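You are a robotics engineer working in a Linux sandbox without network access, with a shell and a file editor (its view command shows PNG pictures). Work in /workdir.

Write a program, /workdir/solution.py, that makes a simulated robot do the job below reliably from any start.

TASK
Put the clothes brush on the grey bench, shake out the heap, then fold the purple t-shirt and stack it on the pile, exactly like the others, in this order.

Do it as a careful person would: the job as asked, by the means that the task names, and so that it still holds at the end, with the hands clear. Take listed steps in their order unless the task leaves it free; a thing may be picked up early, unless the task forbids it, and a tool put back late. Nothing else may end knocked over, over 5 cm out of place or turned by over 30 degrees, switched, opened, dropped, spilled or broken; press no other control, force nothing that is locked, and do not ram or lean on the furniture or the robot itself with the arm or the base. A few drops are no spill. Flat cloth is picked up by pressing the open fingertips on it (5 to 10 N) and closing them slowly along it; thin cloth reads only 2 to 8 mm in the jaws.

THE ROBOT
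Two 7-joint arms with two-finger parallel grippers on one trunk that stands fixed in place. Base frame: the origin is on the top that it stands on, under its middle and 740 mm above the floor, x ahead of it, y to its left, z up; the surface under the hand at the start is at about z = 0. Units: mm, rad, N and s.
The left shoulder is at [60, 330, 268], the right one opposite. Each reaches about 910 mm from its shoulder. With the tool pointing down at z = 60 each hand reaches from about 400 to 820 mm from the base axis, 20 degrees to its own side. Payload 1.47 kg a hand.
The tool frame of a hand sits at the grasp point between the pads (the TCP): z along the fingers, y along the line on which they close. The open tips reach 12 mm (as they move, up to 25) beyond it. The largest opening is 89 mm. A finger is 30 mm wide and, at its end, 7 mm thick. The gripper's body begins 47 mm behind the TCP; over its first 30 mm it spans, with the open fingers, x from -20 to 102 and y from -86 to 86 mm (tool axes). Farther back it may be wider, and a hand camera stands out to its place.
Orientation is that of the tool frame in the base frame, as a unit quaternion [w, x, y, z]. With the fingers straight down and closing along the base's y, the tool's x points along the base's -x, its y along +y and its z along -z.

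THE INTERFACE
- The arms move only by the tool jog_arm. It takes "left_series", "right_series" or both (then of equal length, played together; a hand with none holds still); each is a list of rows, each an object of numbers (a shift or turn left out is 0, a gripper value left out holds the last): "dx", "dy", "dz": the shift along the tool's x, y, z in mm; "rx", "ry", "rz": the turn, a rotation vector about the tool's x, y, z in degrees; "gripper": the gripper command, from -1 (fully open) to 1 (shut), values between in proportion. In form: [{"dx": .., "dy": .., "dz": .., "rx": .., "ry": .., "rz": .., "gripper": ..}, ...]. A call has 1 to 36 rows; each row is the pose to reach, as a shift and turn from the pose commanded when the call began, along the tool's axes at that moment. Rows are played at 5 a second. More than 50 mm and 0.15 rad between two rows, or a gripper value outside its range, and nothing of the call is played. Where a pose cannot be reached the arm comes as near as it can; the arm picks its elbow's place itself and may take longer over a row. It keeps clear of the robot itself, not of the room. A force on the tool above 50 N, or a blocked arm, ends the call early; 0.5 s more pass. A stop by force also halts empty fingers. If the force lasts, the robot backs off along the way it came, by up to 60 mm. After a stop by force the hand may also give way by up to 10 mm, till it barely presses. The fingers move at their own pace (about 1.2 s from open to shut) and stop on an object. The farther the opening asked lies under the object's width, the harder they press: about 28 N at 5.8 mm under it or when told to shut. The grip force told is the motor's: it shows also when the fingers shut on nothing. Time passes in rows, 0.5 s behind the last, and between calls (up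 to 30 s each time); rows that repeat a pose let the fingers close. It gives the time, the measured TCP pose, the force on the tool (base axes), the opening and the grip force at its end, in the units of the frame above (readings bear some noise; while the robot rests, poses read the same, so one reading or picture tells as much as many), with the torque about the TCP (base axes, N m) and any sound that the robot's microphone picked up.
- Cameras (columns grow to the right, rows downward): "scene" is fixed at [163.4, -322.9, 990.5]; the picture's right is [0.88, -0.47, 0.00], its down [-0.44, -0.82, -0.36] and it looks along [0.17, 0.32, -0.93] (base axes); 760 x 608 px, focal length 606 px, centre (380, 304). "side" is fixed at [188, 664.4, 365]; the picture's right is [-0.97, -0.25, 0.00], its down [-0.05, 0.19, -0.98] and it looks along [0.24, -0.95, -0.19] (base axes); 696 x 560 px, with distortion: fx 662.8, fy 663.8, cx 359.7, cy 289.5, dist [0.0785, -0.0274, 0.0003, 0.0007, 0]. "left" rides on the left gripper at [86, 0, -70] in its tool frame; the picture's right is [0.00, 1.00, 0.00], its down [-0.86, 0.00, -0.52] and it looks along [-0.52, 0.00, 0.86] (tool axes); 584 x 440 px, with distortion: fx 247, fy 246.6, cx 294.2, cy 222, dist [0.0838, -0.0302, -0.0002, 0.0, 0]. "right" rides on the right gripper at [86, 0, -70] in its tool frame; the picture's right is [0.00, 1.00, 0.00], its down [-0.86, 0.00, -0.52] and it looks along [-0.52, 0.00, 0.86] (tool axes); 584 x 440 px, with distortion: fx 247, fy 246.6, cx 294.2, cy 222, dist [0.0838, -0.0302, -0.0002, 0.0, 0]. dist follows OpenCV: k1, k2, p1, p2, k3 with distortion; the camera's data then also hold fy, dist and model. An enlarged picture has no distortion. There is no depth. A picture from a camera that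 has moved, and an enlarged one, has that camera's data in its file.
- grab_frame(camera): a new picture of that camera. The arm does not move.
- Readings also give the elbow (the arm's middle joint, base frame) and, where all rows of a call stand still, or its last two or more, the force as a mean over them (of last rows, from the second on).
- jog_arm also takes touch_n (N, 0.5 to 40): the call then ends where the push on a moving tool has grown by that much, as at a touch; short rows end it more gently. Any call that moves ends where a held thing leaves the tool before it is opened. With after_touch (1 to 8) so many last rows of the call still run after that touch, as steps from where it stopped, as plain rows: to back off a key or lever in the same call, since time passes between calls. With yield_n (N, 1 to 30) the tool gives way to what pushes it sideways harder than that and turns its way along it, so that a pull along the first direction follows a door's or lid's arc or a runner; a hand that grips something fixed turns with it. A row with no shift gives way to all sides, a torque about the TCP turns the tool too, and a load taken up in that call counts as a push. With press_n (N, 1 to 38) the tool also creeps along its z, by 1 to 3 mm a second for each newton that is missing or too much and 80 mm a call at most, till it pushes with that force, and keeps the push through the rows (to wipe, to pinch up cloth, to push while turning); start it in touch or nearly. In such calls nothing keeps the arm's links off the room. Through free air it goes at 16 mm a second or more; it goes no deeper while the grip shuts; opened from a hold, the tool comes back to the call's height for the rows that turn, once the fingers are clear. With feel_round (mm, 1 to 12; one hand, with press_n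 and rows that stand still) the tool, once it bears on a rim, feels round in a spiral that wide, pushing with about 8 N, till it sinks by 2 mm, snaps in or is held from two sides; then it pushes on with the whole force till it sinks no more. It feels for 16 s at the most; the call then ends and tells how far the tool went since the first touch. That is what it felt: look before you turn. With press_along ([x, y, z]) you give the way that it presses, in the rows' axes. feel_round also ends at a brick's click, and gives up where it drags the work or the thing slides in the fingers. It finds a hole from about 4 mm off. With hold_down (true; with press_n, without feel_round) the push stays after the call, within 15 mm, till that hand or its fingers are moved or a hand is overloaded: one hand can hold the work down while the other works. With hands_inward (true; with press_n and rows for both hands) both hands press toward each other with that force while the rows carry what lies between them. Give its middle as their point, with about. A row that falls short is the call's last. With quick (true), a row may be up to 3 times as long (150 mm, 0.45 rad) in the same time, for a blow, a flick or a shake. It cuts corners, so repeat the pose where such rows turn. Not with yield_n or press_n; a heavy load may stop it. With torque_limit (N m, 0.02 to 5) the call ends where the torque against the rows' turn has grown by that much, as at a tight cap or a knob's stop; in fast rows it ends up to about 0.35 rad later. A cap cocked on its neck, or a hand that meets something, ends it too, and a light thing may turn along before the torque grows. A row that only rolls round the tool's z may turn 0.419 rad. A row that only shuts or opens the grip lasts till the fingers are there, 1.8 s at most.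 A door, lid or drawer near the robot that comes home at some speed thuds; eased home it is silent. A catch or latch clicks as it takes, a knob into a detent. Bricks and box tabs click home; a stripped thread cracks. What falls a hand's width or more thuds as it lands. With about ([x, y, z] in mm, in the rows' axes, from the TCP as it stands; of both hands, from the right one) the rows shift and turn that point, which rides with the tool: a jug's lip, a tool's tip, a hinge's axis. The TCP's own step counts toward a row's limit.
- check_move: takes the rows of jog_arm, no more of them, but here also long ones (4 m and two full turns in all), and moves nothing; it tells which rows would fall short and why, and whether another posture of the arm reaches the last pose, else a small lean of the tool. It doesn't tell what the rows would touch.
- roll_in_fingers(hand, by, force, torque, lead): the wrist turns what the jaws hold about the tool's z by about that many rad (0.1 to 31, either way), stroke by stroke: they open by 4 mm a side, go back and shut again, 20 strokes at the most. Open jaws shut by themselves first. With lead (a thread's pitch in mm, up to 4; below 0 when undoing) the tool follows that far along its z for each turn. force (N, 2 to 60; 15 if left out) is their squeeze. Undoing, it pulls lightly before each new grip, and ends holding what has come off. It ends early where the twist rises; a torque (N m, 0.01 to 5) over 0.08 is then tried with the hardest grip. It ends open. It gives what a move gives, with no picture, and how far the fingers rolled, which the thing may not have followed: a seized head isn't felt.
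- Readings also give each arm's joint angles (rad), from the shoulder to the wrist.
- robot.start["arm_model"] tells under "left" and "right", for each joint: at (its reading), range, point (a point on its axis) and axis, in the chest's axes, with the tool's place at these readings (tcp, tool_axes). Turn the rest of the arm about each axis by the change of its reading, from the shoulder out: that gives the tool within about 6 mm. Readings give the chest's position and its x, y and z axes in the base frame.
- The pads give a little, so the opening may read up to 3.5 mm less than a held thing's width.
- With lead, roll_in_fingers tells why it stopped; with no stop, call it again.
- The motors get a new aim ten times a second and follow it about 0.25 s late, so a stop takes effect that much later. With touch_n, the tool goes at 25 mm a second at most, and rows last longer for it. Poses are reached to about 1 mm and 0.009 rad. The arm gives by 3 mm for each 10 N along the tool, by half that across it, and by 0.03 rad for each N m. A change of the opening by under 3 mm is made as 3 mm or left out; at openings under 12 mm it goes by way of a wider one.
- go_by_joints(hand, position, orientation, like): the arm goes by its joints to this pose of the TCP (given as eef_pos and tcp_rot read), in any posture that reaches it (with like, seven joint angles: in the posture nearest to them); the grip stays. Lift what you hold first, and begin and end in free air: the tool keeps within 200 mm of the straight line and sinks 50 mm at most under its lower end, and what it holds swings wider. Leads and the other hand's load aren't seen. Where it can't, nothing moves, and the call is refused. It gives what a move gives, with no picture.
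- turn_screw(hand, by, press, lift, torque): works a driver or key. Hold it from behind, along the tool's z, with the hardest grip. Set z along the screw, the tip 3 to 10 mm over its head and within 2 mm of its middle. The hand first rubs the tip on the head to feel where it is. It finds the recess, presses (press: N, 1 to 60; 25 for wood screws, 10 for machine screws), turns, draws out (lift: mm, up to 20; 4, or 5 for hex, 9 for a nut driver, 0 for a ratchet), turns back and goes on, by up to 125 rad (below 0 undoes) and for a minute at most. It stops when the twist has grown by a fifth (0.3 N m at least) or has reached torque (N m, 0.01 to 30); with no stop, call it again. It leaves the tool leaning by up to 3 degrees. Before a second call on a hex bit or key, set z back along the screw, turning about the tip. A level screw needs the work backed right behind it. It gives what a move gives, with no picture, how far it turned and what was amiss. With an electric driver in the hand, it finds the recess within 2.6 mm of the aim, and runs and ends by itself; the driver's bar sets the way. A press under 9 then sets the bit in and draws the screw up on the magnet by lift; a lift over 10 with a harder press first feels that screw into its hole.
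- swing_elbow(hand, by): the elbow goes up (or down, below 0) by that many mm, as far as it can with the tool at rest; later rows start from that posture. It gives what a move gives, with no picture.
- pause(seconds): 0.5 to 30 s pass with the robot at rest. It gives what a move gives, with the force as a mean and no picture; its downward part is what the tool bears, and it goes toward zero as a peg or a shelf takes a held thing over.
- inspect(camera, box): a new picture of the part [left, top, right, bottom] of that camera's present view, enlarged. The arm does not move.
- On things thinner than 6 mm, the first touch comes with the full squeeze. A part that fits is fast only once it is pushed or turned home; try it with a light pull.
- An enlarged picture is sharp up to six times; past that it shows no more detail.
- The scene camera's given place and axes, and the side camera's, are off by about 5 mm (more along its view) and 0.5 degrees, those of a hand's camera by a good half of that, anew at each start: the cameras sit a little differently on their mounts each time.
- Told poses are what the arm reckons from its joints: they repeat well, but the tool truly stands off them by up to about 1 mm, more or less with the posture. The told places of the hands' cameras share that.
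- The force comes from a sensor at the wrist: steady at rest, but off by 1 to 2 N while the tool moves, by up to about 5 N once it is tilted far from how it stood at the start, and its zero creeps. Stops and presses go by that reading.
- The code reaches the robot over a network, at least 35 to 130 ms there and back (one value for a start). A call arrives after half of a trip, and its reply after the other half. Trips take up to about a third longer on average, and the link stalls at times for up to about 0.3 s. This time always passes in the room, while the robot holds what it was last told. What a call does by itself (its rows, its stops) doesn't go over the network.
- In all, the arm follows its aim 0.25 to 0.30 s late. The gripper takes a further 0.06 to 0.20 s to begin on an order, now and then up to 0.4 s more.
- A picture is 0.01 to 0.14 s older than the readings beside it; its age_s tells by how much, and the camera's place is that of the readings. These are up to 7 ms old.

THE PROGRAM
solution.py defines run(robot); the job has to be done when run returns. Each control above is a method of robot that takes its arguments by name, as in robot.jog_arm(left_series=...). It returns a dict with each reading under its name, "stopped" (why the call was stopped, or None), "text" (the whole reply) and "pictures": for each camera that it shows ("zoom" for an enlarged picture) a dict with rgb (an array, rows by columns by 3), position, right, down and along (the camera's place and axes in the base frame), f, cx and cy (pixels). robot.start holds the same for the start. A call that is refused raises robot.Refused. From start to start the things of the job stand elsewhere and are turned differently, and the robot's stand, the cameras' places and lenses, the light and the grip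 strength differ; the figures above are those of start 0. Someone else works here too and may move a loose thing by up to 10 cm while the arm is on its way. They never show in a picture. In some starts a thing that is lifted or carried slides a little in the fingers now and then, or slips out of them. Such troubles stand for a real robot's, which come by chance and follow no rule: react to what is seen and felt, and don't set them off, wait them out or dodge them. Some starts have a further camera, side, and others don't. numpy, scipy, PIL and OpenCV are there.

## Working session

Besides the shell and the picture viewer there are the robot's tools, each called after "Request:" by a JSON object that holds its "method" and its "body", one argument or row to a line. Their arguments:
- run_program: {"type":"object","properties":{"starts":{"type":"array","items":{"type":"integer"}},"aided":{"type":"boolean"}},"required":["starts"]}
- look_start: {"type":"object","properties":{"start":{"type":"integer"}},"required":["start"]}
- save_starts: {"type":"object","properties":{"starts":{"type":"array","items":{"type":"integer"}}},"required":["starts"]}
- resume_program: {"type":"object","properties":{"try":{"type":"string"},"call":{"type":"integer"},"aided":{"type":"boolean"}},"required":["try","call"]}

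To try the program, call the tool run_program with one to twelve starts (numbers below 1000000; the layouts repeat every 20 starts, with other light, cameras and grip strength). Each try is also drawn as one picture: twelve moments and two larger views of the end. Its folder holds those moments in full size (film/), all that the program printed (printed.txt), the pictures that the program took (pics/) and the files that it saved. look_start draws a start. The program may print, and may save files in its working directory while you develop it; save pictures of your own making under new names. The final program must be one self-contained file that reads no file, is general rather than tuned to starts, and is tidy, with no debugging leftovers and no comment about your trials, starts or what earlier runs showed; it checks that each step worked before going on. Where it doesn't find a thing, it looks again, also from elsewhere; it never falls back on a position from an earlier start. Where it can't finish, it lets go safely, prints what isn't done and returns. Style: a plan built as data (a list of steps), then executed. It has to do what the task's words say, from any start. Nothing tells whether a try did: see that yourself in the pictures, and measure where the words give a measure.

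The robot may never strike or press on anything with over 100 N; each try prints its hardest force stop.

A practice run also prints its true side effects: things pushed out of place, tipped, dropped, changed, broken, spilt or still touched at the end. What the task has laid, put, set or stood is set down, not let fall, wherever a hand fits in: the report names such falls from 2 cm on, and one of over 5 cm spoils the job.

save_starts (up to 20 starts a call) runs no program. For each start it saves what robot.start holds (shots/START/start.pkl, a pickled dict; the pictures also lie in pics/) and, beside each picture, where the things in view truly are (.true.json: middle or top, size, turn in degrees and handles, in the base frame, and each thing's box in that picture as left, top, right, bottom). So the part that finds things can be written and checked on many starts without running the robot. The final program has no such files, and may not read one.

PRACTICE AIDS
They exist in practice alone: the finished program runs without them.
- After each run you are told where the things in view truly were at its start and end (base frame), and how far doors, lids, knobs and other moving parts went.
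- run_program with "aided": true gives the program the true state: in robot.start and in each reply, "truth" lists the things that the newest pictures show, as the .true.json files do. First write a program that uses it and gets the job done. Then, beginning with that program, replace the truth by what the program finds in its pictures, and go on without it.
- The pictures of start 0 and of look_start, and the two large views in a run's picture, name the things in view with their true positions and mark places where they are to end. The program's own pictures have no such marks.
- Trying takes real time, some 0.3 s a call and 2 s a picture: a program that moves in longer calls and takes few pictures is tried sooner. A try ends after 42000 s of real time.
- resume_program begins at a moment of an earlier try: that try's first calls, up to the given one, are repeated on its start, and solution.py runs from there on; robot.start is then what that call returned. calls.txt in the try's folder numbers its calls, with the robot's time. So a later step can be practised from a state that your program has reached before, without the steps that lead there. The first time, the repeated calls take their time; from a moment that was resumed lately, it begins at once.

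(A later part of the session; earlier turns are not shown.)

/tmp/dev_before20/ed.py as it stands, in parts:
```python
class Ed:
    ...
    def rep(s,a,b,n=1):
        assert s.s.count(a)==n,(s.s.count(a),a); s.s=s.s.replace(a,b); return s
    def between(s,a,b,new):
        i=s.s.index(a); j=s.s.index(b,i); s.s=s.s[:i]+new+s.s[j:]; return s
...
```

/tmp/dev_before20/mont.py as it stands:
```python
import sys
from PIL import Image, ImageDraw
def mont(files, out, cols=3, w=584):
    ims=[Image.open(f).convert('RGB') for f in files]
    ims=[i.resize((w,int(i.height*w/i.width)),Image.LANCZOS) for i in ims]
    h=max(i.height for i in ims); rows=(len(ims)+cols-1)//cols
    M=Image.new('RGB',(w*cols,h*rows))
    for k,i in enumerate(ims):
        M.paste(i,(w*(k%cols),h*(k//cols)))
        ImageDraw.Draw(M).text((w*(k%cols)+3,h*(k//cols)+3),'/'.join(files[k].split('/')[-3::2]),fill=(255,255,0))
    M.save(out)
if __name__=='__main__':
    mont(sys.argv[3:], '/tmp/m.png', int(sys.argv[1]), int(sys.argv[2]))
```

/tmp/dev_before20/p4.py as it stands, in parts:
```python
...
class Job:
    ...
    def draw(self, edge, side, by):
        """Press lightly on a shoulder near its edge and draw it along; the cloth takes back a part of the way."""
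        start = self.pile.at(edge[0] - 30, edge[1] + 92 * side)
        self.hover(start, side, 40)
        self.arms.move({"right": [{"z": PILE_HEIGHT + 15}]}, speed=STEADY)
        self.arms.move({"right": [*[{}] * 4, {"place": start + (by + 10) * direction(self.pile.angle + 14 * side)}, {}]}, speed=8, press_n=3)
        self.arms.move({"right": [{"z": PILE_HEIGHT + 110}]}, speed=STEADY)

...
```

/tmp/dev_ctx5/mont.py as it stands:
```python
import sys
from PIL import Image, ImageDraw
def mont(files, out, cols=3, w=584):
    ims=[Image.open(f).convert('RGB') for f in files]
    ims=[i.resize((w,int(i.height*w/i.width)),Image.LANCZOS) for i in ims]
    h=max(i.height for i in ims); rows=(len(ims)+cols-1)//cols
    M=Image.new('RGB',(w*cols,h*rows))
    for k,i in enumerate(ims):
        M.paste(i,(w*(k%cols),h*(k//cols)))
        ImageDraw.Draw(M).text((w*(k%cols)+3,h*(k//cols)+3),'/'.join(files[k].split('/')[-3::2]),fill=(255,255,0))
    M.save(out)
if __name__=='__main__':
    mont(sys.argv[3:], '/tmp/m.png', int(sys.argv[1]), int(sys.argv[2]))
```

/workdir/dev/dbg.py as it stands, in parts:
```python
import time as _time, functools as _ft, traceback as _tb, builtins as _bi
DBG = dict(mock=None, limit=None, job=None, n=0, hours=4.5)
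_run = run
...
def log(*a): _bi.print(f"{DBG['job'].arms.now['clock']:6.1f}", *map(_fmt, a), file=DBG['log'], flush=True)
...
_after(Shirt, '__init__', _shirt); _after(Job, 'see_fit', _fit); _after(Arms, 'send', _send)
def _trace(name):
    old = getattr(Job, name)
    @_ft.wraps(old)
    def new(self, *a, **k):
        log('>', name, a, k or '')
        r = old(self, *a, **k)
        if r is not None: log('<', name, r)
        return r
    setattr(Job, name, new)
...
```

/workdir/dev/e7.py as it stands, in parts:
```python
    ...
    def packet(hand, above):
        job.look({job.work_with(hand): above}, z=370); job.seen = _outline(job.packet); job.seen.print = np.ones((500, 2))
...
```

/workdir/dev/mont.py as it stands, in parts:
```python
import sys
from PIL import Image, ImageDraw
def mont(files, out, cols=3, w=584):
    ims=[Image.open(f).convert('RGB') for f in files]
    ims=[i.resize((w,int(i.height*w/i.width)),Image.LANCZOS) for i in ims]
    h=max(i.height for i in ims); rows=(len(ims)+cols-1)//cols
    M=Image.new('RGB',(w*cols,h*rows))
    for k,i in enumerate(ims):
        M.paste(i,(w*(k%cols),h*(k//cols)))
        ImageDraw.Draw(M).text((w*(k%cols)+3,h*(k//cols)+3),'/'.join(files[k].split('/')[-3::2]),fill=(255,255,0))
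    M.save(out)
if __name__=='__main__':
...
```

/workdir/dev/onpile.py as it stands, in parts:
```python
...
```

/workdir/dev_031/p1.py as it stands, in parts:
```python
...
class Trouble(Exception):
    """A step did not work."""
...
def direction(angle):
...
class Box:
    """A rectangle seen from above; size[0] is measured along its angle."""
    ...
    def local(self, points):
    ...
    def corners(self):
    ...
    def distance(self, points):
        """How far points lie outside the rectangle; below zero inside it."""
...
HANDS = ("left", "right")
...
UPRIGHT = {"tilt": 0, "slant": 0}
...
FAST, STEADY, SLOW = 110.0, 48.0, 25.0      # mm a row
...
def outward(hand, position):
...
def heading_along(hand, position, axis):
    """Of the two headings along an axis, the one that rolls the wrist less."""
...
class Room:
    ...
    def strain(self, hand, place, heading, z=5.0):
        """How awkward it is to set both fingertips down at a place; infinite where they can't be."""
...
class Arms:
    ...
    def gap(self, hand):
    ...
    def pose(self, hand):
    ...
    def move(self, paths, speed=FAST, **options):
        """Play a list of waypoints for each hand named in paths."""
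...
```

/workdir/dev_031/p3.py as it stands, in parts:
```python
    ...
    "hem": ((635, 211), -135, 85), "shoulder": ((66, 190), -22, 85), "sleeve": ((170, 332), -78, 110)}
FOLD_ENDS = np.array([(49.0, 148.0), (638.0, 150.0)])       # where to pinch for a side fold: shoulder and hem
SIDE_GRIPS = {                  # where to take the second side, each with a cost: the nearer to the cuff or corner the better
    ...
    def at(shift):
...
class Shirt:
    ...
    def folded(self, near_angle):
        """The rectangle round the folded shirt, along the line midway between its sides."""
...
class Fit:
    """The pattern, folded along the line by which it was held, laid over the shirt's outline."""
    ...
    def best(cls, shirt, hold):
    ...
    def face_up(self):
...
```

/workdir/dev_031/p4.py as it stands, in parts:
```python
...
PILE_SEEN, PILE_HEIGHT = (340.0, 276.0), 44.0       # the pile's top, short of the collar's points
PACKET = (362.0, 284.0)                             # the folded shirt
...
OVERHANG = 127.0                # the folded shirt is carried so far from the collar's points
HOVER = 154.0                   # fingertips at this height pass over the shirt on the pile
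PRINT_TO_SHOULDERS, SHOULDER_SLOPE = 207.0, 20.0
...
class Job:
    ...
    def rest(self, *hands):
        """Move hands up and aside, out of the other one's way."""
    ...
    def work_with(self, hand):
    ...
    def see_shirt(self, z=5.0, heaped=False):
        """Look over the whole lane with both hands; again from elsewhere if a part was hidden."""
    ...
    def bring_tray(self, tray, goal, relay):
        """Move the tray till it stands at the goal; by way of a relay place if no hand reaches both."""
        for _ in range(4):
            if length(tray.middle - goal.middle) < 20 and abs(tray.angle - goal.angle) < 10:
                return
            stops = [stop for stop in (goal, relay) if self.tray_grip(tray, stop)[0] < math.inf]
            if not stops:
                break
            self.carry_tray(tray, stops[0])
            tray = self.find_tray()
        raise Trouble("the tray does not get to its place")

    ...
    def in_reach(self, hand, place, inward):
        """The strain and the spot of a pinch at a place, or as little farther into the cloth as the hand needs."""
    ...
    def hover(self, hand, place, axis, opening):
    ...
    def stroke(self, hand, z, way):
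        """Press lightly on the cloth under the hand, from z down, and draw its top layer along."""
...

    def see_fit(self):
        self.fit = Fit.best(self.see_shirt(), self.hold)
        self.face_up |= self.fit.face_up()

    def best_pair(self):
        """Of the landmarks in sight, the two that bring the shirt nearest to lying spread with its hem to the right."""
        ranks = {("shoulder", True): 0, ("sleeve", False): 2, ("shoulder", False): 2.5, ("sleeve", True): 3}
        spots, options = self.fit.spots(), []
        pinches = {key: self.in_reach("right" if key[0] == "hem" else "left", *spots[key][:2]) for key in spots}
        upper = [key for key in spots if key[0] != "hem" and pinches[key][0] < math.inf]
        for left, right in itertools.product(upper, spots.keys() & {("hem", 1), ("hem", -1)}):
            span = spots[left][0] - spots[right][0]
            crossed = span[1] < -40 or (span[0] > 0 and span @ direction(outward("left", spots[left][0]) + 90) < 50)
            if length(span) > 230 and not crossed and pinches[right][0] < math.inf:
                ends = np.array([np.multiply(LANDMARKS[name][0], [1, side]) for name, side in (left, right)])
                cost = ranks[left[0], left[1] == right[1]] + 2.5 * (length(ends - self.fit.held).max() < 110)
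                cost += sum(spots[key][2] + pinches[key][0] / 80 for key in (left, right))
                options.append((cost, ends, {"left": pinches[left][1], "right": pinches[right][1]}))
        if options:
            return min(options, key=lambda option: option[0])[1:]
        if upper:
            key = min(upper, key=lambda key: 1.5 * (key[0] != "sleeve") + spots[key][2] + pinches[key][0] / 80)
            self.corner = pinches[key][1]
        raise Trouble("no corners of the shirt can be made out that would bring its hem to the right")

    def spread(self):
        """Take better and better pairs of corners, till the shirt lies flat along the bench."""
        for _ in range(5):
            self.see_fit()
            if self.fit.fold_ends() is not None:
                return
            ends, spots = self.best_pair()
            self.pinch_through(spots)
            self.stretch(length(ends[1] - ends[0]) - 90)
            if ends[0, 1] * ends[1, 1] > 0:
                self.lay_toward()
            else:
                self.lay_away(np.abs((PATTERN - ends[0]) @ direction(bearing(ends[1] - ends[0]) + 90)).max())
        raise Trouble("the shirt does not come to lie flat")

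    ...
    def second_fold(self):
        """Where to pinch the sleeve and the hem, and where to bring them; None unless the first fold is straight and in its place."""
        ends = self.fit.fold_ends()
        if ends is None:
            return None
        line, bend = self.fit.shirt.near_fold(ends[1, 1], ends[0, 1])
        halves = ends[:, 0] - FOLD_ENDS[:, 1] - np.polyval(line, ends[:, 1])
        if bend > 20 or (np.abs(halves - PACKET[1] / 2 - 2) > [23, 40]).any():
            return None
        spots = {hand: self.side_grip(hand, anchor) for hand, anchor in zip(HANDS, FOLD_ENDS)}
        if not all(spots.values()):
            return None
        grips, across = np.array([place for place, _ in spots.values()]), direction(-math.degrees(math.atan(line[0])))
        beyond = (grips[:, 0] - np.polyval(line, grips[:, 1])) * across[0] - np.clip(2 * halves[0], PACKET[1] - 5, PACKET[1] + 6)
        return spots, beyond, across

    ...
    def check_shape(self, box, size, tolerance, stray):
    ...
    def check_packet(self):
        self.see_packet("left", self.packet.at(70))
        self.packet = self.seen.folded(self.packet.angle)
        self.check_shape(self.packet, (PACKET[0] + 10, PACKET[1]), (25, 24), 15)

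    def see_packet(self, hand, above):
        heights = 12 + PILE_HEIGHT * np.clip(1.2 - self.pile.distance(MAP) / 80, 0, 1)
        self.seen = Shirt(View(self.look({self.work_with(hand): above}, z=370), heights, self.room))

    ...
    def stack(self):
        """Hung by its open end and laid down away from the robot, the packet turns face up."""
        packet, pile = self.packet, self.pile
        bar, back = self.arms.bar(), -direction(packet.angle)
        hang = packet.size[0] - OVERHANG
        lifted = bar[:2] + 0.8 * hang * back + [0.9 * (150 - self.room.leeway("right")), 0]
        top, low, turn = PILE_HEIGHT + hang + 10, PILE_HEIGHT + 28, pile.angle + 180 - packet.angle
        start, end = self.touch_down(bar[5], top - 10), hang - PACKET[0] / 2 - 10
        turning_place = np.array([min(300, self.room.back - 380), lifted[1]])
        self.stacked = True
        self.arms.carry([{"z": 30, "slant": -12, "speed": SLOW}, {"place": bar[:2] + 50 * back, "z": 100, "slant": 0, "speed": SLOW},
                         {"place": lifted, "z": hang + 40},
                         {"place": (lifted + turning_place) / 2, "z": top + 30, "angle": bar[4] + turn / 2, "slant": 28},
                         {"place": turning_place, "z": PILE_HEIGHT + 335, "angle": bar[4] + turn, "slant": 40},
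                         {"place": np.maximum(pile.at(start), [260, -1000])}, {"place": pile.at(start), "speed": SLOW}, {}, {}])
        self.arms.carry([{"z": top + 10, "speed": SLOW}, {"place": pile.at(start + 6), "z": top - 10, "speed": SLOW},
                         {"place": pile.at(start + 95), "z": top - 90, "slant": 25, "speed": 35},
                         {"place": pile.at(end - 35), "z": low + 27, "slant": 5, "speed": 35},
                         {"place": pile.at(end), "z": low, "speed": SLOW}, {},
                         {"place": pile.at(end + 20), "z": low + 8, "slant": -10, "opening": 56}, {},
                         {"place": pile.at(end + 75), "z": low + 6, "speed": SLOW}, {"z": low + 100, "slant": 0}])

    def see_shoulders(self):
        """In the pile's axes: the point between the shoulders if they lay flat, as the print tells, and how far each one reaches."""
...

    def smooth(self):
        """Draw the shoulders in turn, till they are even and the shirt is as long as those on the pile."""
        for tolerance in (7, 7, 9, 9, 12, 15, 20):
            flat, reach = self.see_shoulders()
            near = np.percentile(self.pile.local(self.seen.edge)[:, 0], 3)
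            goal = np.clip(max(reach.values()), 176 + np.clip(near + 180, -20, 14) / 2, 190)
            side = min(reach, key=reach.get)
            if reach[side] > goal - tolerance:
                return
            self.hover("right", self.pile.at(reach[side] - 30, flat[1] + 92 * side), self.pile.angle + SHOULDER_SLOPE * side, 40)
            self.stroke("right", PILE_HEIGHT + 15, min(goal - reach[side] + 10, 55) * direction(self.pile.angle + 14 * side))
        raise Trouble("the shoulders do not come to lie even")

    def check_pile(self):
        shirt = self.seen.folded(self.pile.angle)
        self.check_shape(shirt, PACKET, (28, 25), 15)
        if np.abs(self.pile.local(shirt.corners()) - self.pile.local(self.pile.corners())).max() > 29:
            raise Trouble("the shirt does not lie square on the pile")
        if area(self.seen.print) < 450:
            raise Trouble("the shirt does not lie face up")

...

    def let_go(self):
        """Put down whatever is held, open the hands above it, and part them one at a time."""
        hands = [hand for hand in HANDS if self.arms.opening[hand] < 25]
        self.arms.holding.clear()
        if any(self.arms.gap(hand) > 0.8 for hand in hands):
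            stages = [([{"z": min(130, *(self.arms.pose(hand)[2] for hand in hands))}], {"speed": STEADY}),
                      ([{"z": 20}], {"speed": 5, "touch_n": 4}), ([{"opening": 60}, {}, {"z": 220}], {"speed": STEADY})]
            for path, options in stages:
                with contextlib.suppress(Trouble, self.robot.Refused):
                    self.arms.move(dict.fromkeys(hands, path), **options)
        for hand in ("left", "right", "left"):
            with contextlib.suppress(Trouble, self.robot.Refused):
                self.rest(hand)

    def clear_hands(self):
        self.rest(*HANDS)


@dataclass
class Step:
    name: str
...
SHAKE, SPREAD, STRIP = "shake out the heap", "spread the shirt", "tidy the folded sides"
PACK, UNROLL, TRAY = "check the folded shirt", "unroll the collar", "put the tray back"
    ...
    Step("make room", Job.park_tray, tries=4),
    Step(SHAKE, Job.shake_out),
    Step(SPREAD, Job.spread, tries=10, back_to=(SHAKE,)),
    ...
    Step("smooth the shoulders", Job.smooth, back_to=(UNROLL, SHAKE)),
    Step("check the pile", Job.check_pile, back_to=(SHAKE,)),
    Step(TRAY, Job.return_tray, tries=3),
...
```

```bash
cd /workdir; python dev/onpile.py 031 2>&1 | cut -c1-230 | head -90; cat dev/ed.py | head -30; cat dev/mk.sh; cat sim/dry.sh
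```

```text
   shape tidy Box([406.3, 133.9], (680.2, 298.1), 90.6)
   shape check Box([402.8, 88.3], (370.1, 304.3), 89.3)
100 touch -198.0
   unroll near [[-164, 133], [-177, -162]] far [[107, 136], [121, -131]] hem [115.  85.] neck [33.0, 0.0] top 111.0 ([162, -9], {1: 113, -1: 111}) [4.6, -0.8] 0.0
   unroll near [[-164, 133], [-177, -162]] far [[107, 136], [147, -127]] hem [115.  85.] neck [91.0, 4.0] top 104.0 ([162, -10], {1: 113, -1: 152}) 
   unroll near [[-164, 133], [-177, -162]] far [[149, 108], [147, -128]] hem [116.  85.] neck [125.0, 8.0] top 89.0 ([163, -11], {1: 146, -1: 153}) 
   smooth near [[-160, 133], [-175, -160]] far [[132, 136], [153, -127]] hem [117.  85.] neck [136.0, 10.0] top 88.0 ([172, -9], {1: 158, -1: 157}) 
   smooth near [[-160, 132], [-171, -162]] far [[132, 137], [164, -132]] hem [117.  88.] neck [138.0, 9.0] top 86.0 ([180, -10], {1: 159, -1: 168}) 
   smooth near [[-158, 132], [-169, -161]] far [[154, 121], [165, -133]] hem [115.  88.] neck [143.0, 8.0] top 87.0 ([183, -10], {1: 163, -1: 170}) 
   shape check Box([353.9, -533.0], (359.9, 309.5), 0.8)
   shape tidy Box([394.9, 131.5], (689.3, 291.9), 92.2)
   shape check Box([393.8, 84.3], (372.6, 298.4), 92.0)
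100 touch -200.0
   unroll near [[-175, 124], [-170, -163]] far [[113, 124], [129, -135]] hem [119. 112.] neck [48.0, 13.0] top 111.0 ([144, -5], {1: 118, -1: 121}) 
   smooth near [[-174, 123], [-169, -163]] far [[128, 135], [142, -132]] hem [121. 113.] neck [138.0, 26.0] top 84.0 ([147, -7], {1: 144, -1: 149}) 
   smooth near [[-164, 131], [-162, -161]] far [[152, 131], [144, -135]] hem [122. 113.] neck [150.0, 19.0] top 92.0 ([163, -5], {1: 164, -1: 153}) 
   smooth near [[-164, 131], [-164, -163]] far [[152, 131], [163, -139]] hem [122. 113.] neck [153.0, 20.0] top 80.0 ([171, -8], {1: 164, -1: 171}) 
   smooth near [[-164, 131], [-164, -163]] far [[156, 130], [164, -139]] hem [122. 113.] neck [157.0, 20.0] top 80.0 ([171, -8], {1: 166, -1: 171}) 
   shape check Box([357.4, -532.4], (357.2, 297.2), -0.5)
   shape tidy Box([366.6, 212.6], (683.6, 285.7), 93.4)
   shape check Box([369.5, 77.7], (379.0, 297.6), 92.7)
106 touch -162.0
   unroll near [[-177, 136], [-174, -153]] far [[109, 113], [127, -140]] hem [ 84. 122.] neck [37.0, -22.0] top 94.0 ([161, -5], {1: 107, -1: 123}) [1.5, -1.1] 0.5
   unroll near [[-178, 136], [-174, -153]] far [[145, 104], [127, -140]] hem [ 85. 122.] neck [134.0, -26.0] top 105.0 ([161, -5], {1: 150, -1: 150}) 
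   smooth near [[-177, 136], [-173, -153]] far [[145, 104], [159, -120]] hem [ 85. 121.] neck [135.0, -26.0] top 86.0 ([162, -5], {1: 151, -1: 158}) 
   smooth near [[-176, 137], [-173, -152]] far [[148, 107], [158, -121]] hem [ 86. 122.] neck [135.0, -26.0] top 81.0 ([163, -5], {1: 154, -1: 158}) 
   unroll near [[-172, 137], [-173, -152]] far [[150, 108], [158, -121]] hem [ 87. 122.] neck [135.0, -26.0] top 81.0 ([164, -5], {1: 157, -1: 157}) 
   shape tidy Box([313.0, 178.1], (686.2, 290.2), 91.2)
   shape check Box([338.1, 85.6], (382.7, 294.5), 93.5)
107 touch -176.0
   unroll near [[-169, 137], [-176, -147]] far [[123, 138], [113, -145]] hem [126. 102.] neck [55.0, 5.0] top 113.0 ([149, -6], {1: 122, -1: 120}) [6.2, 1.4] -1.0
   unroll near [[-169, 137], [-176, -147]] far [[124, 137], [153, -107]] hem [126. 102.] neck [92.0, -2.0] top 93.0 ([149, -6], {1: 122, -1: 158}) 
   unroll near [[-169, 137], [-176, -147]] far [[144, 133], [153, -111]] hem [126. 102.] neck [155.0, 14.0] top 81.0 ([150, -5], {1: 157, -1: 162}) 
   smooth near [[-166, 137], [-170, -143]] far [[151, 137], [153, -114]] hem [127. 102.] neck [160.0, 8.0] top 86.0 ([162, -3], {1: 170, -1: 166}) 
   shape check Box([335.8, -468.6], (361.3, 291.0), -5.8)
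   shape tidy Box([398.3, 300.5], (679.3, 295.9), 90.8)
   shape check Box([389.8, 108.1], (359.8, 292.0), 91.0)
108 touch -200.0
   unroll near [[-191, 159], [-201, -141]] far [[89, 129], [91, -132]] hem [85. 93.] neck [34.0, 13.0] top 110.0 ([135, 6], {1: 95, -1: 95}) [4.1, -1.5] -0.5
   unroll near [[-191, 159], [-201, -141]] far [[87, 131], [114, -121]] hem [85. 91.] neck [85.0, -2.0] top 100.0 ([135, 5], {1: 99, -1: 133}) 
   unroll near [[-191, 159], [-201, -141]] far [[123, 124], [114, -121]] hem [85. 91.] neck [130.0, 12.0] top 86.0 ([135, 6], {1: 140, -1: 136}) 
   smooth near [[-191, 159], [-201, -141]] far [[123, 124], [118, -122]] hem [85. 92.] neck [131.0, 13.0] top 85.0 ([136, 6], {1: 139, -1: 139}) 
   smooth near [[-187, 159], [-195, -141]] far [[145, 125], [126, -116]] hem [86. 92.] neck [137.0, 14.0] top 83.0 ([150, 7], {1: 156, -1: 147}) 
   smooth near [[-187, 159], [-195, -141]] far [[145, 125], [127, -116]] hem [86. 93.] neck [138.0, 13.0] top 83.0 ([151, 7], {1: 157, -1: 146}) 
   shape check Box([394.5, -254.2], (360.9, 296.1), 9.3)
   shape tidy Box([374.5, 447.8], (681.3, 290.2), 89.9)
   shape check Box([409.5, 93.8], (365.8, 294.0), 95.6)
109 touch -200.0
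   unroll near [[-202, 132], [-189, -153]] far [[90, 132], [100, -133]] hem [90. 68.] neck [43.0, -16.0] top 109.0 ([141, -3], {1: 100, -1: 99}) [6.0, 1.6] 0.0
   unroll near [[-202, 131], [-188, -153]] far [[90, 131], [140, -138]] hem [90. 68.] neck [102.0, -23.0] top 91.0 ([144, 2], {1: 103, -1: 147}) 
   unroll near [[-202, 131], [-188, -153]] far [[124, 111], [139, -138]] hem [90. 68.] neck [136.0, -8.0] top 83.0 ([146, 0], {1: 135, -1: 151}) 
   smooth near [[-202, 132], [-187, -153]] far [[129, 116], [139, -138]] hem [89. 68.] neck [137.0, -9.0] top 76.0 ([148, 0], {1: 144, -1: 151}) 
   shape tidy Box([346.8, 187.2], (678.0, 274.2), 91.7)
   shape check Box([347.0, 92.2], (374.6, 302.3), 92.3)
110 touch -200.0
   unroll near [[-172, 144], [-171, -158]] far [[126, 124], [119, -145]] hem [112. 111.] neck [54.0, 6.0] top 112.0 ([161, -3], {1: 118, -1: 117}) [3.2, -1.4] 0.0
   unroll near [[-171, 144], [-171, -158]] far [[126, 124], [149, -137]] hem [112. 115.] neck [104.0, -11.0] top 99.0 ([164, -5], {1: 120, -1: 159}) 
   unroll near [[-172, 144], [-171, -158]] far [[151, 126], [151, -138]] hem [111. 116.] neck [144.0, 3.0] top 81.0 ([167, -3], {1: 161, -1: 161}) 
   smooth near [[-169, 144], [-168, -158]] far [[157, 117], [163, -128]] hem [111. 117.] neck [143.0, 14.0] top 81.0 ([177, -1], {1: 171, -1: 169}) 
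   shape check Box([371.9, -431.2], (354.7, 295.9), -13.4)
   shape tidy Box([368.8, 80.5], (689.3, 301.9), 92.0)
   shape check Box([348.2, 95.4], (367.3, 299.5), 91.7)
112 touch -172.0
   unroll near [[-149, 161], [-185, -119]] far [[133, 126], [98, -154]] hem [116.  88.] neck [19.0, 8.0] top 106.0 ([152, -4], {1: 130, -1: 116}) [3.7, 4.9] -0.5
   unroll near [[-149, 161], [-185, -119]] far [[133, 126], [98, -154]] hem [116.  91.] neck [32.0, -1.0] top 112.0 ([152, -4], {1: 130, -1: 126}) 
   smooth near [[-149, 161], [-185, -119]] far [[133, 126], [98, -156]] hem [116.  91.] neck [51.0, -7.0] top 109.0 ([153, -4], {1: 131, -1: 130}) 
   smooth near [[-149, 161], [-185, -119]] far [[133, 126], [98, -156]] hem [116.  91.] neck [67.0, -6.0] top 103.0 ([154, -4], {1: 130, -1: 143}) 
   smooth near [[-149, 161], [-185, -119]] far [[137, 126], [98, -156]] hem [119.  91.] neck [128.0, 19.0] top 97.0 ([155, -4], {1: 137, -1: 143}) 
   smooth near [[-147, 162], [-183, -118]] far [[142, 124], [98, -156]] hem [119.  91.] neck [131.0, 20.0] top 85.0 ([165, -3], {1: 154, -1: 147}) 
   shape check Box([318.2, -582.4], (346.6, 297.8), 2.1)
   shape tidy Box([364.3, 124.6], (679.4, 292.1), 91.8)
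   shape check Box([365.6, 94.2], (383.7, 293.6), 93.0)
   shape tidy Box([376.1, 178.8], (682.9, 298.5), 90.6)
   shape check Box([392.8, 87.3], (380.4, 302.3), 89.5)
118 touch -200.0
   unroll near [[-173, 149], [-176, -152]] far [[118, 130], [121, -139]] hem [110. 100.] neck [57.0, -7.0] top 108.0 ([167, -7], {1: 126, -1: 125}) [-0.9, 3.2] 0.0
   unroll near [[-173, 149], [-176, -152]] far [[111, 128], [152, -142]] hem [110. 103.] neck [101.0, -18.0] top 97.0 ([167, -6], {1: 129, -1: 161}) 
   unroll near [[-173, 149], [-175, -152]] far [[147, 139], [152, -146]] hem [110. 103.] neck [159.0, -7.0] top 82.0 ([170, -5], {1: 174, -1: 170}) 
   shape check Box([380.9, -454.2], (358.8, 300.9), -2.2)
   shape tidy Box([389.7, 78.1], (681.8, 295.8), 90.5)
   shape check Box([404.5, 83.7], (377.3, 302.5), 90.6)
119 touch -200.0
   unroll near [[-149, 143], [-158, -144]] far [[137, 124], [127, -125]] hem [123. 102.] neck [57.0, -12.0] top 106.0 ([157, -5], {1: 138, -1: 126}) [3.1, 0.5] 0.0
   unroll near [[-149, 143], [-158, -144]] far [[137, 124], [153, -123]] hem [123. 102.] neck [83.0, -20.0] top 101.0 ([158, -5], {1: 138, -1: 149}) 
   smooth near [[-149, 143], [-158, -144]] far [[160, 116], [153, -124]] hem [123. 102.] neck [144.0, -10.0] top 85.0 ([161, -4], {1: 171, -1: 162}) 
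   smooth near [[-148, 142], [-158, -144]] far [[160, 116], [152, -136]] hem [124. 102.] neck [146.0, -9.0] top 85.0 ([165, -6], {1: 172, -1: 166}) 
   smooth near [[-147, 141], [-159, -143]] far [[160, 116], [164, -131]] hem [124. 103.] neck [149.0, -3.0] top 85.0 ([172, -6], {1: 170, -1: 177}) 
   shape check Box([352.5, -563.9], (354.2, 302.7), -13.9)
class Ed:
    def __init__(s,f): s.f=f; s.s=open(f).read()
    def rep(s,a,b,n=1):
        assert s.s.count(a)==n,(s.s.count(a),a); s.s=s.s.replace(a,b); return s
    def between(s,a,b,new):
        i=s.s.index(a); j=s.s.index(b,i); s.s=s.s[:i]+new+s.s[j:]; return s
    def __enter__(s): return s
    def __exit__(s,t,*a):
        if not t: open(s.f,'w').write(s.s)
#!/bin/bash
cd /workdir/dev; cat "$@" > ../solution.py; python3 -m py_compile ../solution.py
#!/bin/bash
cd /workdir; EXTRA=/workdir/dev/e7.py sim/par.sh "lim=260" "$@" | sed 's/ \[.* t \([0-9]*\) pics [0-9]* swings \([0-9]*\) [0-9]*s/ t\1 u\2/' | sed "s/'[^']*discard': ([^)]*),\? \?//g" | cut -c1-420; grep -h '!!!' $(for s in "$@"; do echo /tmp/mk/$s/log.txt; done) | cut -c1-200
```

```bash
cd /workdir/dev; sed -n 248,258p p4.py; PYTHONPATH=. python - <<'EOF'
from ed import Ed
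with Ed('p3.py') as e:
    e.rep("FOLD_ENDS = np.array([(49.0, 148.0), (638.0, 150.0)])", "FOLD_ENDS = np.array([(49.0, 146.0), (638.0, 147.0)])")
with Ed('p4.py') as e:
    e.rep('''    def see_fit(self):
        self.fit = Fit.best(self.see_shirt(), self.hold)
        self.face_up |= self.fit.face_up()
''', '''    def see_fit(self):
        """A shirt that seems to have been held near its neck is twisted: front and back have rolled round."""
        self.fit, self.corner = Fit.best(self.see_shirt(), self.hold), None
        self.face_up |= self.fit.face_up()
        if self.hold.trail[0] > 0 and abs(self.fit.held[0, 1]) < 100:
            tip, inward, _ = self.fit.shirt.tip(direction(40))
            self.corner = self.in_reach("left", tip + 28 * direction(inward), inward)[1]
            raise Trouble("the shirt lies twisted")
''')
    e.rep("        if options:\n            return min(options, key=lambda option: option[0])[1:]", "        if options and self.fit.score > 150:\n            return min(options, key=lambda option: option[0])[1:]")
    e.rep("Step(SHAKE, Job.shake_out),", "Step(SHAKE, Job.shake_out, tries=8),")
    e.rep("(np.abs(halves - PACKET[1] / 2 - 2) > [23, 40])", "(np.abs(halves - PACKET[1] / 2 + 1) > [23, 40])")
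    e.rep("PACKET[1] - 5, PACKET[1] + 6)", "PACKET[1] - 9, PACKET[1] - 1)")
    e.rep('''        self.see_packet("left", self.packet.at(70))
''', '''        self.see_packet("left", self.packet.at(70), on_pile=self.pile.distance(self.packet.at(-PACKET[0] / 2)) < -20)
''')
    e.rep('''    def see_packet(self, hand, above):
        heights = 12 + PILE_HEIGHT * np.clip(''', '''    def see_packet(self, hand, above, on_pile=True):
        heights = 12 + on_pile * PILE_HEIGHT * np.clip(''')
    e.rep("        packet, pile = self.packet, self.pile\n", "        packet, pile = self.packet, Box(self.pile.at(0, 4), PACKET, self.pile.angle)\n")
    e.rep("hang - PACKET[0] / 2 - 10", "hang - PACKET[0] / 2 - 20")
    e.rep('''        for _ in range(4):
            flat, reach = self.see_shoulders()
            side = min(reach, key=reach.get)
            if reach[side] > flat[0] - 27:''', '''        for _ in range(5):
            flat, reach = self.see_shoulders()
            side = min(reach, key=reach.get)
            if reach[side] > flat[0] - 15:''')
    e.rep('''    def smooth(self):''', '''    def draw(self, place, side, way):
        """Pinch a shoulder, draw it toward the pile's far end, and spread the pleat again."""
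        self.hover("right", place, self.pile.angle + SHOULDER_SLOPE * side, 40)
        self.arms.move({"right": [{"z": PILE_HEIGHT + 15}]}, speed=STEADY)
        self.arms.move({"right": [*[{}] * 6, {"opening": 0}, {}]}, speed=STEADY, press_n=6)
        z, end = self.arms.pose("right")[2], place + way * direction(self.pile.angle + 10 * side)
        self.arms.move({"right": [{"z": z + 6}, {"place": end}, {"z": z}, {"opening": 40, "z": z - 2}, {}, {"z": HOVER, "speed": STEADY}]}, speed=12)

    def smooth(self):''')
    e.rep("(7, 7, 9, 9, 12, 15, 20)", "(7, 7, 9, 9, 12, 18, 24)")
    e.between('''            self.hover("right", self.pile.at(reach[side] - 30''', '''        raise Trouble("the shoulders do not''', '''            self.draw(self.pile.at(reach[side] - 30, flat[1] + 92 * side), side, min(goal - reach[side] + 4, 28))
''')
    e.between('''    def check_pile(self):''', '''            raise Trouble("the shirt does not lie square''', '''    def check_pile(self):
        shirt, others = self.seen.folded(self.pile.angle), Box(self.pile.at(3), (PACKET[0] + 8, PACKET[1]), self.pile.angle)
        self.check_shape(shirt, others.size, (26, 26), 15)
        if np.abs(others.local(shirt.corners()) - others.local(others.corners())).max() > 28:
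''')
    e.rep('''Step("check the pile", Job.check_pile, back_to=(SHAKE,)),''', '''Step("check the pile", Job.check_pile, back_to=(UNROLL, SHAKE)),''')
    e.between('''    def let_go(self):''', '''    def clear_hands''', '''    def let_go(self):
        """Put down whatever is held, open the hands above it, and part them one at a time."""
        hands = [hand for hand in HANDS if self.arms.opening[hand] < 25 and self.arms.gap(hand) > 0.8]
        regardless = contextlib.suppress(Trouble, self.robot.Refused)
        self.arms.holding.clear()
        if len(hands) == 1 and self.arms.pose(hands[0])[2] > 260:
            over_lane = np.array([300, min(self.hem_y + 320, 300)])
            with regardless:
                self.arms.move({self.work_with(hands[0]): [{"place": over_lane, "heading": outward(hands[0], over_lane), **UPRIGHT}]}, speed=STEADY)
        if hands:
            stages = [([{"z": min(130, *(self.arms.pose(hand)[2] for hand in hands))}], {"speed": STEADY}),
                      ([{"z": 20}], {"speed": 5, "touch_n": 4}), ([{"opening": 60}, {}, {"z": 220}], {"speed": STEADY})]
            for path, options in stages:
                with regardless:
                    self.arms.move(dict.fromkeys(hands, path), **options)
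        for hand in ("left", "right", "left"):
            with regardless:
                self.rest(hand)

''')
EOF
cat e7.py
```

```text
    def pinch(self, spots, top=5.0, opening=PINCH_OPENING):
        """Press the open fingertips on the cloth and close them along it. spots: hand -> (place, heading)."""
        if any(self.room.strain(hand, *spot) == math.inf for hand, spot in spots.items()):
            raise Trouble("the place to pinch is out of reach")
        self.arms.move({hand: [{"place": place, "z": top + 130, "heading": heading, **UPRIGHT, "opening": opening}]
                        for hand, (place, heading) in spots.items()})
        self.descend(dict.fromkeys(spots, top + 4))
        self.arms.move({hand: [{}, {"opening": 0}, {}] for hand in spots}, speed=STEADY, press_n=6)
        self.check_caught(spots)


import types
_gap = Arms.gap
def _outline(box):
    line = np.array([box.at(*p) for p in ([box.size[0]/2 - 30, box.size[1]/2], [box.size[0]/2, 72], [box.size[0]/2, -72], [box.size[0]/2 - 30, -box.size[1]/2], [-box.size[0]/2, -box.size[1]/2], [-box.size[0]/2, box.size[1]/2])])
    return types.SimpleNamespace(folded=lambda a: box, edge=along_outline(line)[0], print=np.zeros((500, 2)) + 1)
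def discard(job):
    job.pinch_edge()
    job.arms.move({'left': [dict(place=[300, min(job.room.left, 500)], z=800, heading=0), dict(place=[60, max(min(job.room.left + 260, 960), 640)], z=700, heading=90), {}, dict(opening=89), {}, {}]})
    Arms.gap = lambda self, hand: max(_gap(self, hand), 3)
    job.rest(*HANDS)
    Job.see_shirt = lambda self, z=5, heaped=False: self.look({hand: np.array([self.room.back - 220, self.hem_y + 335]) + [0, SIDE[hand] * 190] for hand in HANDS}, heading=0) and _outline(self.strip)
    Job.check_shape = lambda *a: None
    x0 = np.clip(job.room.back - 455, 180, 265); log('x0', x0, 'hem_y', job.hem_y)
    job.strip = Box(np.array([x0 - 12 + 142, job.hem_y + 337]), (675, 284), 90.0)
def first(job):
    job.rest('right'); job.shake_and_trail(740, 160, 140); job.shake_and_trail(840, 300, 0)
    job.see_shirt(); x = job.strip.middle[0] + 150
    job.pinch_line(np.array([[x, job.hem_y + 600], [x, job.hem_y + 25]]))
    job.arms.carry([{"z": 100}, {"place": [HANG_X + 40, job.hem_y + 320], "z": 580, "angle": 90, "width": 570}, {}], speed=80)
    job.lay_toward(); job.see_shirt()
def second(job):
    x = job.strip.middle[0]; spots = {h: job.side_spot(h, SIDE_GRIPS[h]) for h in HANDS}
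    job.second_fold = lambda: (spots, np.array([s[0][0] for s in spots.values()]) - x - 142, np.array([1.0, 0]))
    Arms.gap = lambda self, hand: max(_gap(self, hand), 3.6); job.fold_second_side()
    for y in (480, 40):
        job.see_shirt(); job.hover(job.work_with('left'), np.array([x + 125, job.hem_y + y]), 0, 50); job.stroke('left', 11, [-55, 0])
    job.see_shirt()
def _side_spot(job, hand, points):
    P = [np.array([job.strip.middle[0] + o, job.hem_y + 652 - d]) for d, o, _ in points]
    return min((job.easiest(hand, p, 90)[0] + points[k, 2], k, (p, job.easiest(hand, p, 90)[1])) for k, p in enumerate(P))[2]
Job.side_spot = _side_spot
def hem(job):
    job.seen = _outline(job.strip)
    def collar(angle):
        [job.picture(h) for h in HANDS]; return job.arms.bar()[:2] + 240 * direction(angle)
    job.see_collar = collar
    def packet(hand, above):
        job.look({job.work_with(hand): above}, z=370); job.seen = _outline(job.packet); job.seen.print = np.ones((500, 2))
    job.see_packet = packet
    job.take_hem(); job.fold_hem_over(); job.check_packet()
def stack(job):
    job.take_packet(); job.stack(); job.see_packet('right', job.pile.middle)
    for c in ([200, 15], [165, -15]):
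        for side in (1, -1):
            job.skim(np.array(c), side); job.hover('right', job.pile.at(c[0] - 45, c[1] + 92 * side), job.pile.angle + 20 * side, 40); job.stroke('right', 59, 40 * direction(job.pile.angle + 14 * side))
        job.see_packet('right', job.pile.middle)
    job.pinch({'right': (job.pile.at(90, 90), 0)}, top=59); lane = np.array([370, min(job.hem_y + 360, 300)])
    job.arms.move({"right": [{"z": 340}, {"place": lane, "z": 300, "heading": 45}, {"z": 50}, {"opening": 60}, {}, {"z": 220}]}, speed=70)
def _soft(f):
    def g(job):
        try: f(job)
        except (Trouble, job.robot.Refused) as t: log('!!!!! DRY', f.__name__, repr(t)); job.let_go(); job.rest(*HANDS)
    return g
_new = [Step(f.__name__, _soft(f)) for f in (discard, first, second, hem, stack)]
for _s in _new: _step(_s)
PLAN[3:16] = _new
Arms.carry = _carry
_shot = lambda job, tag: None
```

```bash
cd /workdir/dev; PYTHONPATH=. python - <<'EOF'
from ed import Ed
with Ed('p4.py') as e:
    e.rep("hang - PACKET[0] / 2 - 20", "packet.size[0] / 2 - OVERHANG - 14")
with Ed('e7.py') as e:
    e.rep("def packet(hand, above):", "def packet(hand, above, on_pile=True):")
    e.rep("job.hover('right', job.pile.at(c[0] - 45, c[1] + 92 * side), job.pile.angle + 20 * side, 40); job.stroke('right', 59, 40 * direction(job.pile.angle + 14 * side))", "job.draw(job.pile.at(c[0] - 45, c[1] + 92 * side), side, 28)")
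with Ed('dbg.py') as e:
    e.rep("hours=4.5", "hours=3.3")
    e.rep("def _trace(name):", '''_draw = Job.draw
def _draw_along(self, place, side, way):
    u = direction(self.pile.angle + 10 * side); place = place - 8 * u
    self.hover("right", place, self.pile.angle + 90 + 10 * side, 30)
    self.arms.move({"right": [{"z": PILE_HEIGHT + 15}]}, speed=STEADY)
    self.arms.move({"right": [*[{}] * 6, {"opening": 0}, {}]}, speed=STEADY, press_n=6)
    z = self.arms.pose("right")[2]
    self.arms.move({"right": [{"z": z + 6}, {"place": place + (way - 3) * u}, {}, {"opening": 30, "place": place + (way + 9) * u}, {}, {"z": HOVER, "speed": STEADY}]}, speed=12)
def _draw_stroke(self, place, side, way):
    u = direction(self.pile.angle + 10 * side); place = place - 15 * u
    self.hover("right", place, self.pile.angle + SHOULDER_SLOPE * side, 40)
    self.arms.move({"right": [{"z": PILE_HEIGHT + 15}]}, speed=STEADY)
    self.arms.move({"right": [*[{}] * 13, {"place": place + (way + 2) * u}, {}]}, speed=8, press_n=5)
    self.arms.move({"right": [{"z": HOVER}]}, speed=STEADY)
def _draw_any(self, place, side, way):
    k = DBG['draw'] = DBG.get('draw', int(abs(self.pile.middle[1]) * 1000)) + 1
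    f = (_draw, _draw_along, _draw, _draw_stroke)[k % 4]
    if f is _draw_along and self.room.strain("right", place, heading_along("right", place, self.pile.angle + 90 + 10 * side), z=50) == math.inf: f = _draw
    log('DRAW', f.__name__, self.pile.local(place), side, way); f(self, place, side, way)
Job.draw = _draw_any
def _trace(name):''')
EOF
cd ..; bash dev/mk.sh p1.py p2.py p3.py p4.py dbg.py; cat sim/par.sh; time sim/dry.sh 0 1 7 8 12 19
```

```text
#!/bin/bash
# par.sh "opts" starts...
cd /workdir; o=$1; shift; echo "$@" | tr ' ' '\n' | xargs -P2 -I{} sh -c "python3 sim/mock.py {} $o > /tmp/mk_{}.out 2>&1"; for s in "$@"; do cat /tmp/mk_$s.out; done
0 t458 u37 {'stray R@stack': (-2, 309)}
1 t454 u38 {}
7 t473 u42 {}
8 t422 u26 {}
12 t477 u44 {}
19 t470 u42 {'ARM-low L@stack': (-77, 323)}
real	1m34.919s
user	2m59.157s
sys	0m2.866s
```

```bash
cd /workdir; ls runs | tail -40; ls runs/026_start81 runs/026_start81/film | head -80; ls shots | head -30; python - <<'EOF'
import json,glob
for f in sorted(glob.glob('/workdir/shots/1/pics/*.true.json')):
    d=json.load(open(f)); print(f, list(d)[:5])
    for k,v in d.items():
        if isinstance(v,list):
            for t in v:
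                if isinstance(t,dict): print('  ',{a:b for a,b in t.items() if a in('name','centre','top','size','yaw','middle','turn')})
EOF
```

```text
018_start68
019_start68
020_start68
021_start68
022_start68
023_start1
023_start21
023_start61
024_start1
024_start21
024_start61
025_start68
026_start81
026_start82
026_start83
026_start84
026_start85
026_start87
026_start89
026_start92
026_start93
026_start95
026_start96
026_start97
027_start68
028_start68
029_start68
030_start68
031_start100
031_start104
031_start106
031_start107
031_start108
031_start109
031_start110
031_start111
031_start112
031_start114
031_start118
031_start119
runs/026_start81:
calls.txt
d01.png
d02.png
d03.png
d04.png
d05.png
d06.png
d07.png
d08.png
d09.png
d10.png
d11.png
d12.png
d13.png
d14.png
d15.png
d16.png
d17.png
d18.png
d19.png
d20.png
d21.png
d22.png
d23.png
d24.png
d25.png
d26.png
d27.png
d28.png
d29.png
d30.png
d31.png
d32.png
d33.png
d34.png
d35.png
d36.png
d37.png
film
film.png
log.txt
pics
printed.txt
s01.jpg
s02.jpg
s03.jpg
s04.jpg
s05.jpg
s06.jpg
s07.jpg
s08.jpg
s09.jpg
s10.jpg
s11.jpg
s12.jpg
s13.jpg
s14.jpg
s15.jpg
s16.jpg
s17.jpg
s18.jpg
s19.jpg
s20.jpg
s21.jpg
s22.jpg
s23.jpg
s24.jpg
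s25.jpg
s26.jpg
s27.jpg
s28.jpg
s29.jpg
s30.jpg
seq.png
solution.py

runs/026_start81/film:
00_0s.png
01_51s.png
0
1
10
11
12
13
14
15
16
17
18
19
2
3
4
5
6
7
8
9
/workdir/shots/1/pics/000_left.true.json ['time_s', 'things']
   {'name': 'clothes brush', 'centre': [396.0, -383.0, 59.0], 'size': [126.0, 42.0, 30.0], 'yaw': -11.0}
   {'name': 'grey bench', 'top': [345.0, -253.0, 0.0], 'size': [1380.0, 780.0], 'yaw': -90.0}
   {'name': 'purple t-shirt', 'centre': [353.0, -65.0, 44.0]}
   {'name': 'laundry tray', 'centre': [401.0, 203.0, 25.0], 'size': [310.0, 230.0, 50.0], 'yaw': 177.0}
   {'name': 'folded pink t-shirt', 'centre': [409.0, -484.0, 34.0], 'size': [286.0, 372.0, 20.0], 'yaw': -94.0}
   {'name': 'folded grey t-shirt', 'centre': [426.0, -486.0, 14.0], 'size': [286.0, 372.0, 20.0], 'yaw': -97.0}
   {'name': 'shirt board', 'centre': [416.0, -480.0, 3.0], 'size': [320.0, 390.0, 5.0], 'yaw': -95.0}
/workdir/shots/1/pics/000_right.true.json ['time_s', 'things']
   {'name': 'clothes brush', 'centre': [396.0, -383.0, 59.0], 'size': [126.0, 42.0, 30.0], 'yaw': -11.0}
   {'name': 'grey bench', 'top': [345.0, -253.0, 0.0], 'size': [1380.0, 780.0], 'yaw': -90.0}
   {'name': 'purple t-shirt', 'centre': [353.0, -65.0, 44.0]}
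   {'name': 'laundry tray', 'centre': [401.0, 203.0, 25.0], 'size': [310.0, 230.0, 50.0], 'yaw': 177.0}
   {'name': 'folded pink t-shirt', 'centre': [409.0, -484.0, 34.0], 'size': [286.0, 372.0, 20.0], 'yaw': -94.0}
   {'name': 'folded grey t-shirt', 'centre': [426.0, -486.0, 14.0], 'size': [286.0, 372.0, 20.0], 'yaw': -97.0}
   {'name': 'shirt board', 'centre': [416.0, -480.0, 3.0], 'size': [320.0, 390.0, 5.0], 'yaw': -95.0}
/workdir/shots/1/pics/000_scene.true.json ['time_s', 'things']
   {'name': 'clothes brush', 'centre': [396.0, -383.0, 59.0], 'size': [126.0, 42.0, 30.0], 'yaw': -11.0}
   {'name': 'grey bench', 'top': [345.0, -253.0, 0.0], 'size': [1380.0, 780.0], 'yaw': -90.0}
   {'name': 'purple t-shirt', 'centre': [353.0, -65.0, 44.0]}
   {'name': 'laundry tray', 'centre': [401.0, 203.0, 25.0], 'size': [310.0, 230.0, 50.0], 'yaw': 177.0}
   {'name': 'folded pink t-shirt', 'centre': [409.0, -484.0, 34.0], 'size': [286.0, 372.0, 20.0], 'yaw': -94.0}
   {'name': 'folded grey t-shirt', 'centre': [426.0, -486.0, 14.0], 'size': [286.0, 372.0, 20.0], 'yaw': -97.0}
   {'name': 'shirt board', 'centre': [416.0, -480.0, 3.0], 'size': [320.0, 390.0, 5.0], 'yaw': -95.0}
/workdir/shots/1/pics/000_side.true.json ['time_s', 'things']
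   {'name': 'clothes brush', 'centre': [396.0, -383.0, 59.0], 'size': [126.0, 42.0, 30.0], 'yaw': -11.0}
   {'name': 'grey bench', 'top': [345.0, -253.0, 0.0], 'size': [1380.0, 780.0], 'yaw': -90.0}
   {'name': 'purple t-shirt', 'centre': [353.0, -65.0, 44.0]}
   {'name': 'laundry tray', 'centre': [401.0, 203.0, 25.0], 'size': [310.0, 230.0, 50.0], 'yaw': 177.0}
   {'name': 'folded pink t-shirt', 'centre': [409.0, -484.0, 34.0], 'size': [286.0, 372.0, 20.0], 'yaw': -94.0}
   {'name': 'folded grey t-shirt', 'centre': [426.0, -486.0, 14.0], 'size': [286.0, 372.0, 20.0], 'yaw': -97.0}
   {'name': 'shirt board', 'centre': [416.0, -480.0, 3.0], 'size': [320.0, 390.0, 5.0], 'yaw': -95.0}
```

```bash
cd /workdir; grep -il basket -r shots/*/pics/*.true.json start0/pics/*.json 2>/dev/null | head -20; grep -rih basket runs/*/calls.txt runs/*/printed.txt 2>/dev/null | head; python - <<'EOF'
import json,glob
seen=set()
for f in sorted(glob.glob('/workdir/shots/*/pics/*.true.json')):
    d=json.load(open(f))
    for t in d['things']:
        if 'basket' in t['name']:
            print(f,t)
        seen.add(t['name'])
print(seen)
EOF
ls runs/026_start81/film; python dev/mont.py 4 480 runs/026_start81/s01.jpg runs/026_start81/s05.jpg runs/026_start81/s09.jpg runs/026_start81/s13.jpg runs/026_start81/s17.jpg runs/026_start81/s21.jpg runs/026_start81/s25.jpg runs/026_start81/s30.jpg
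```

```text
{'folded pink t-shirt', 'laundry tray', 'grey bench', 'folded grey t-shirt', 'shirt board', 'purple t-shirt', 'clothes brush', 'orange cloth'}
00_0s.png
01_51s.png
02_98s.png
03_150s.png
04_230s.png
05_320s.png
06_433s.png
07_480s.png
08_533s.png
09_596s.png
10_668s.png
11_765s.png
```

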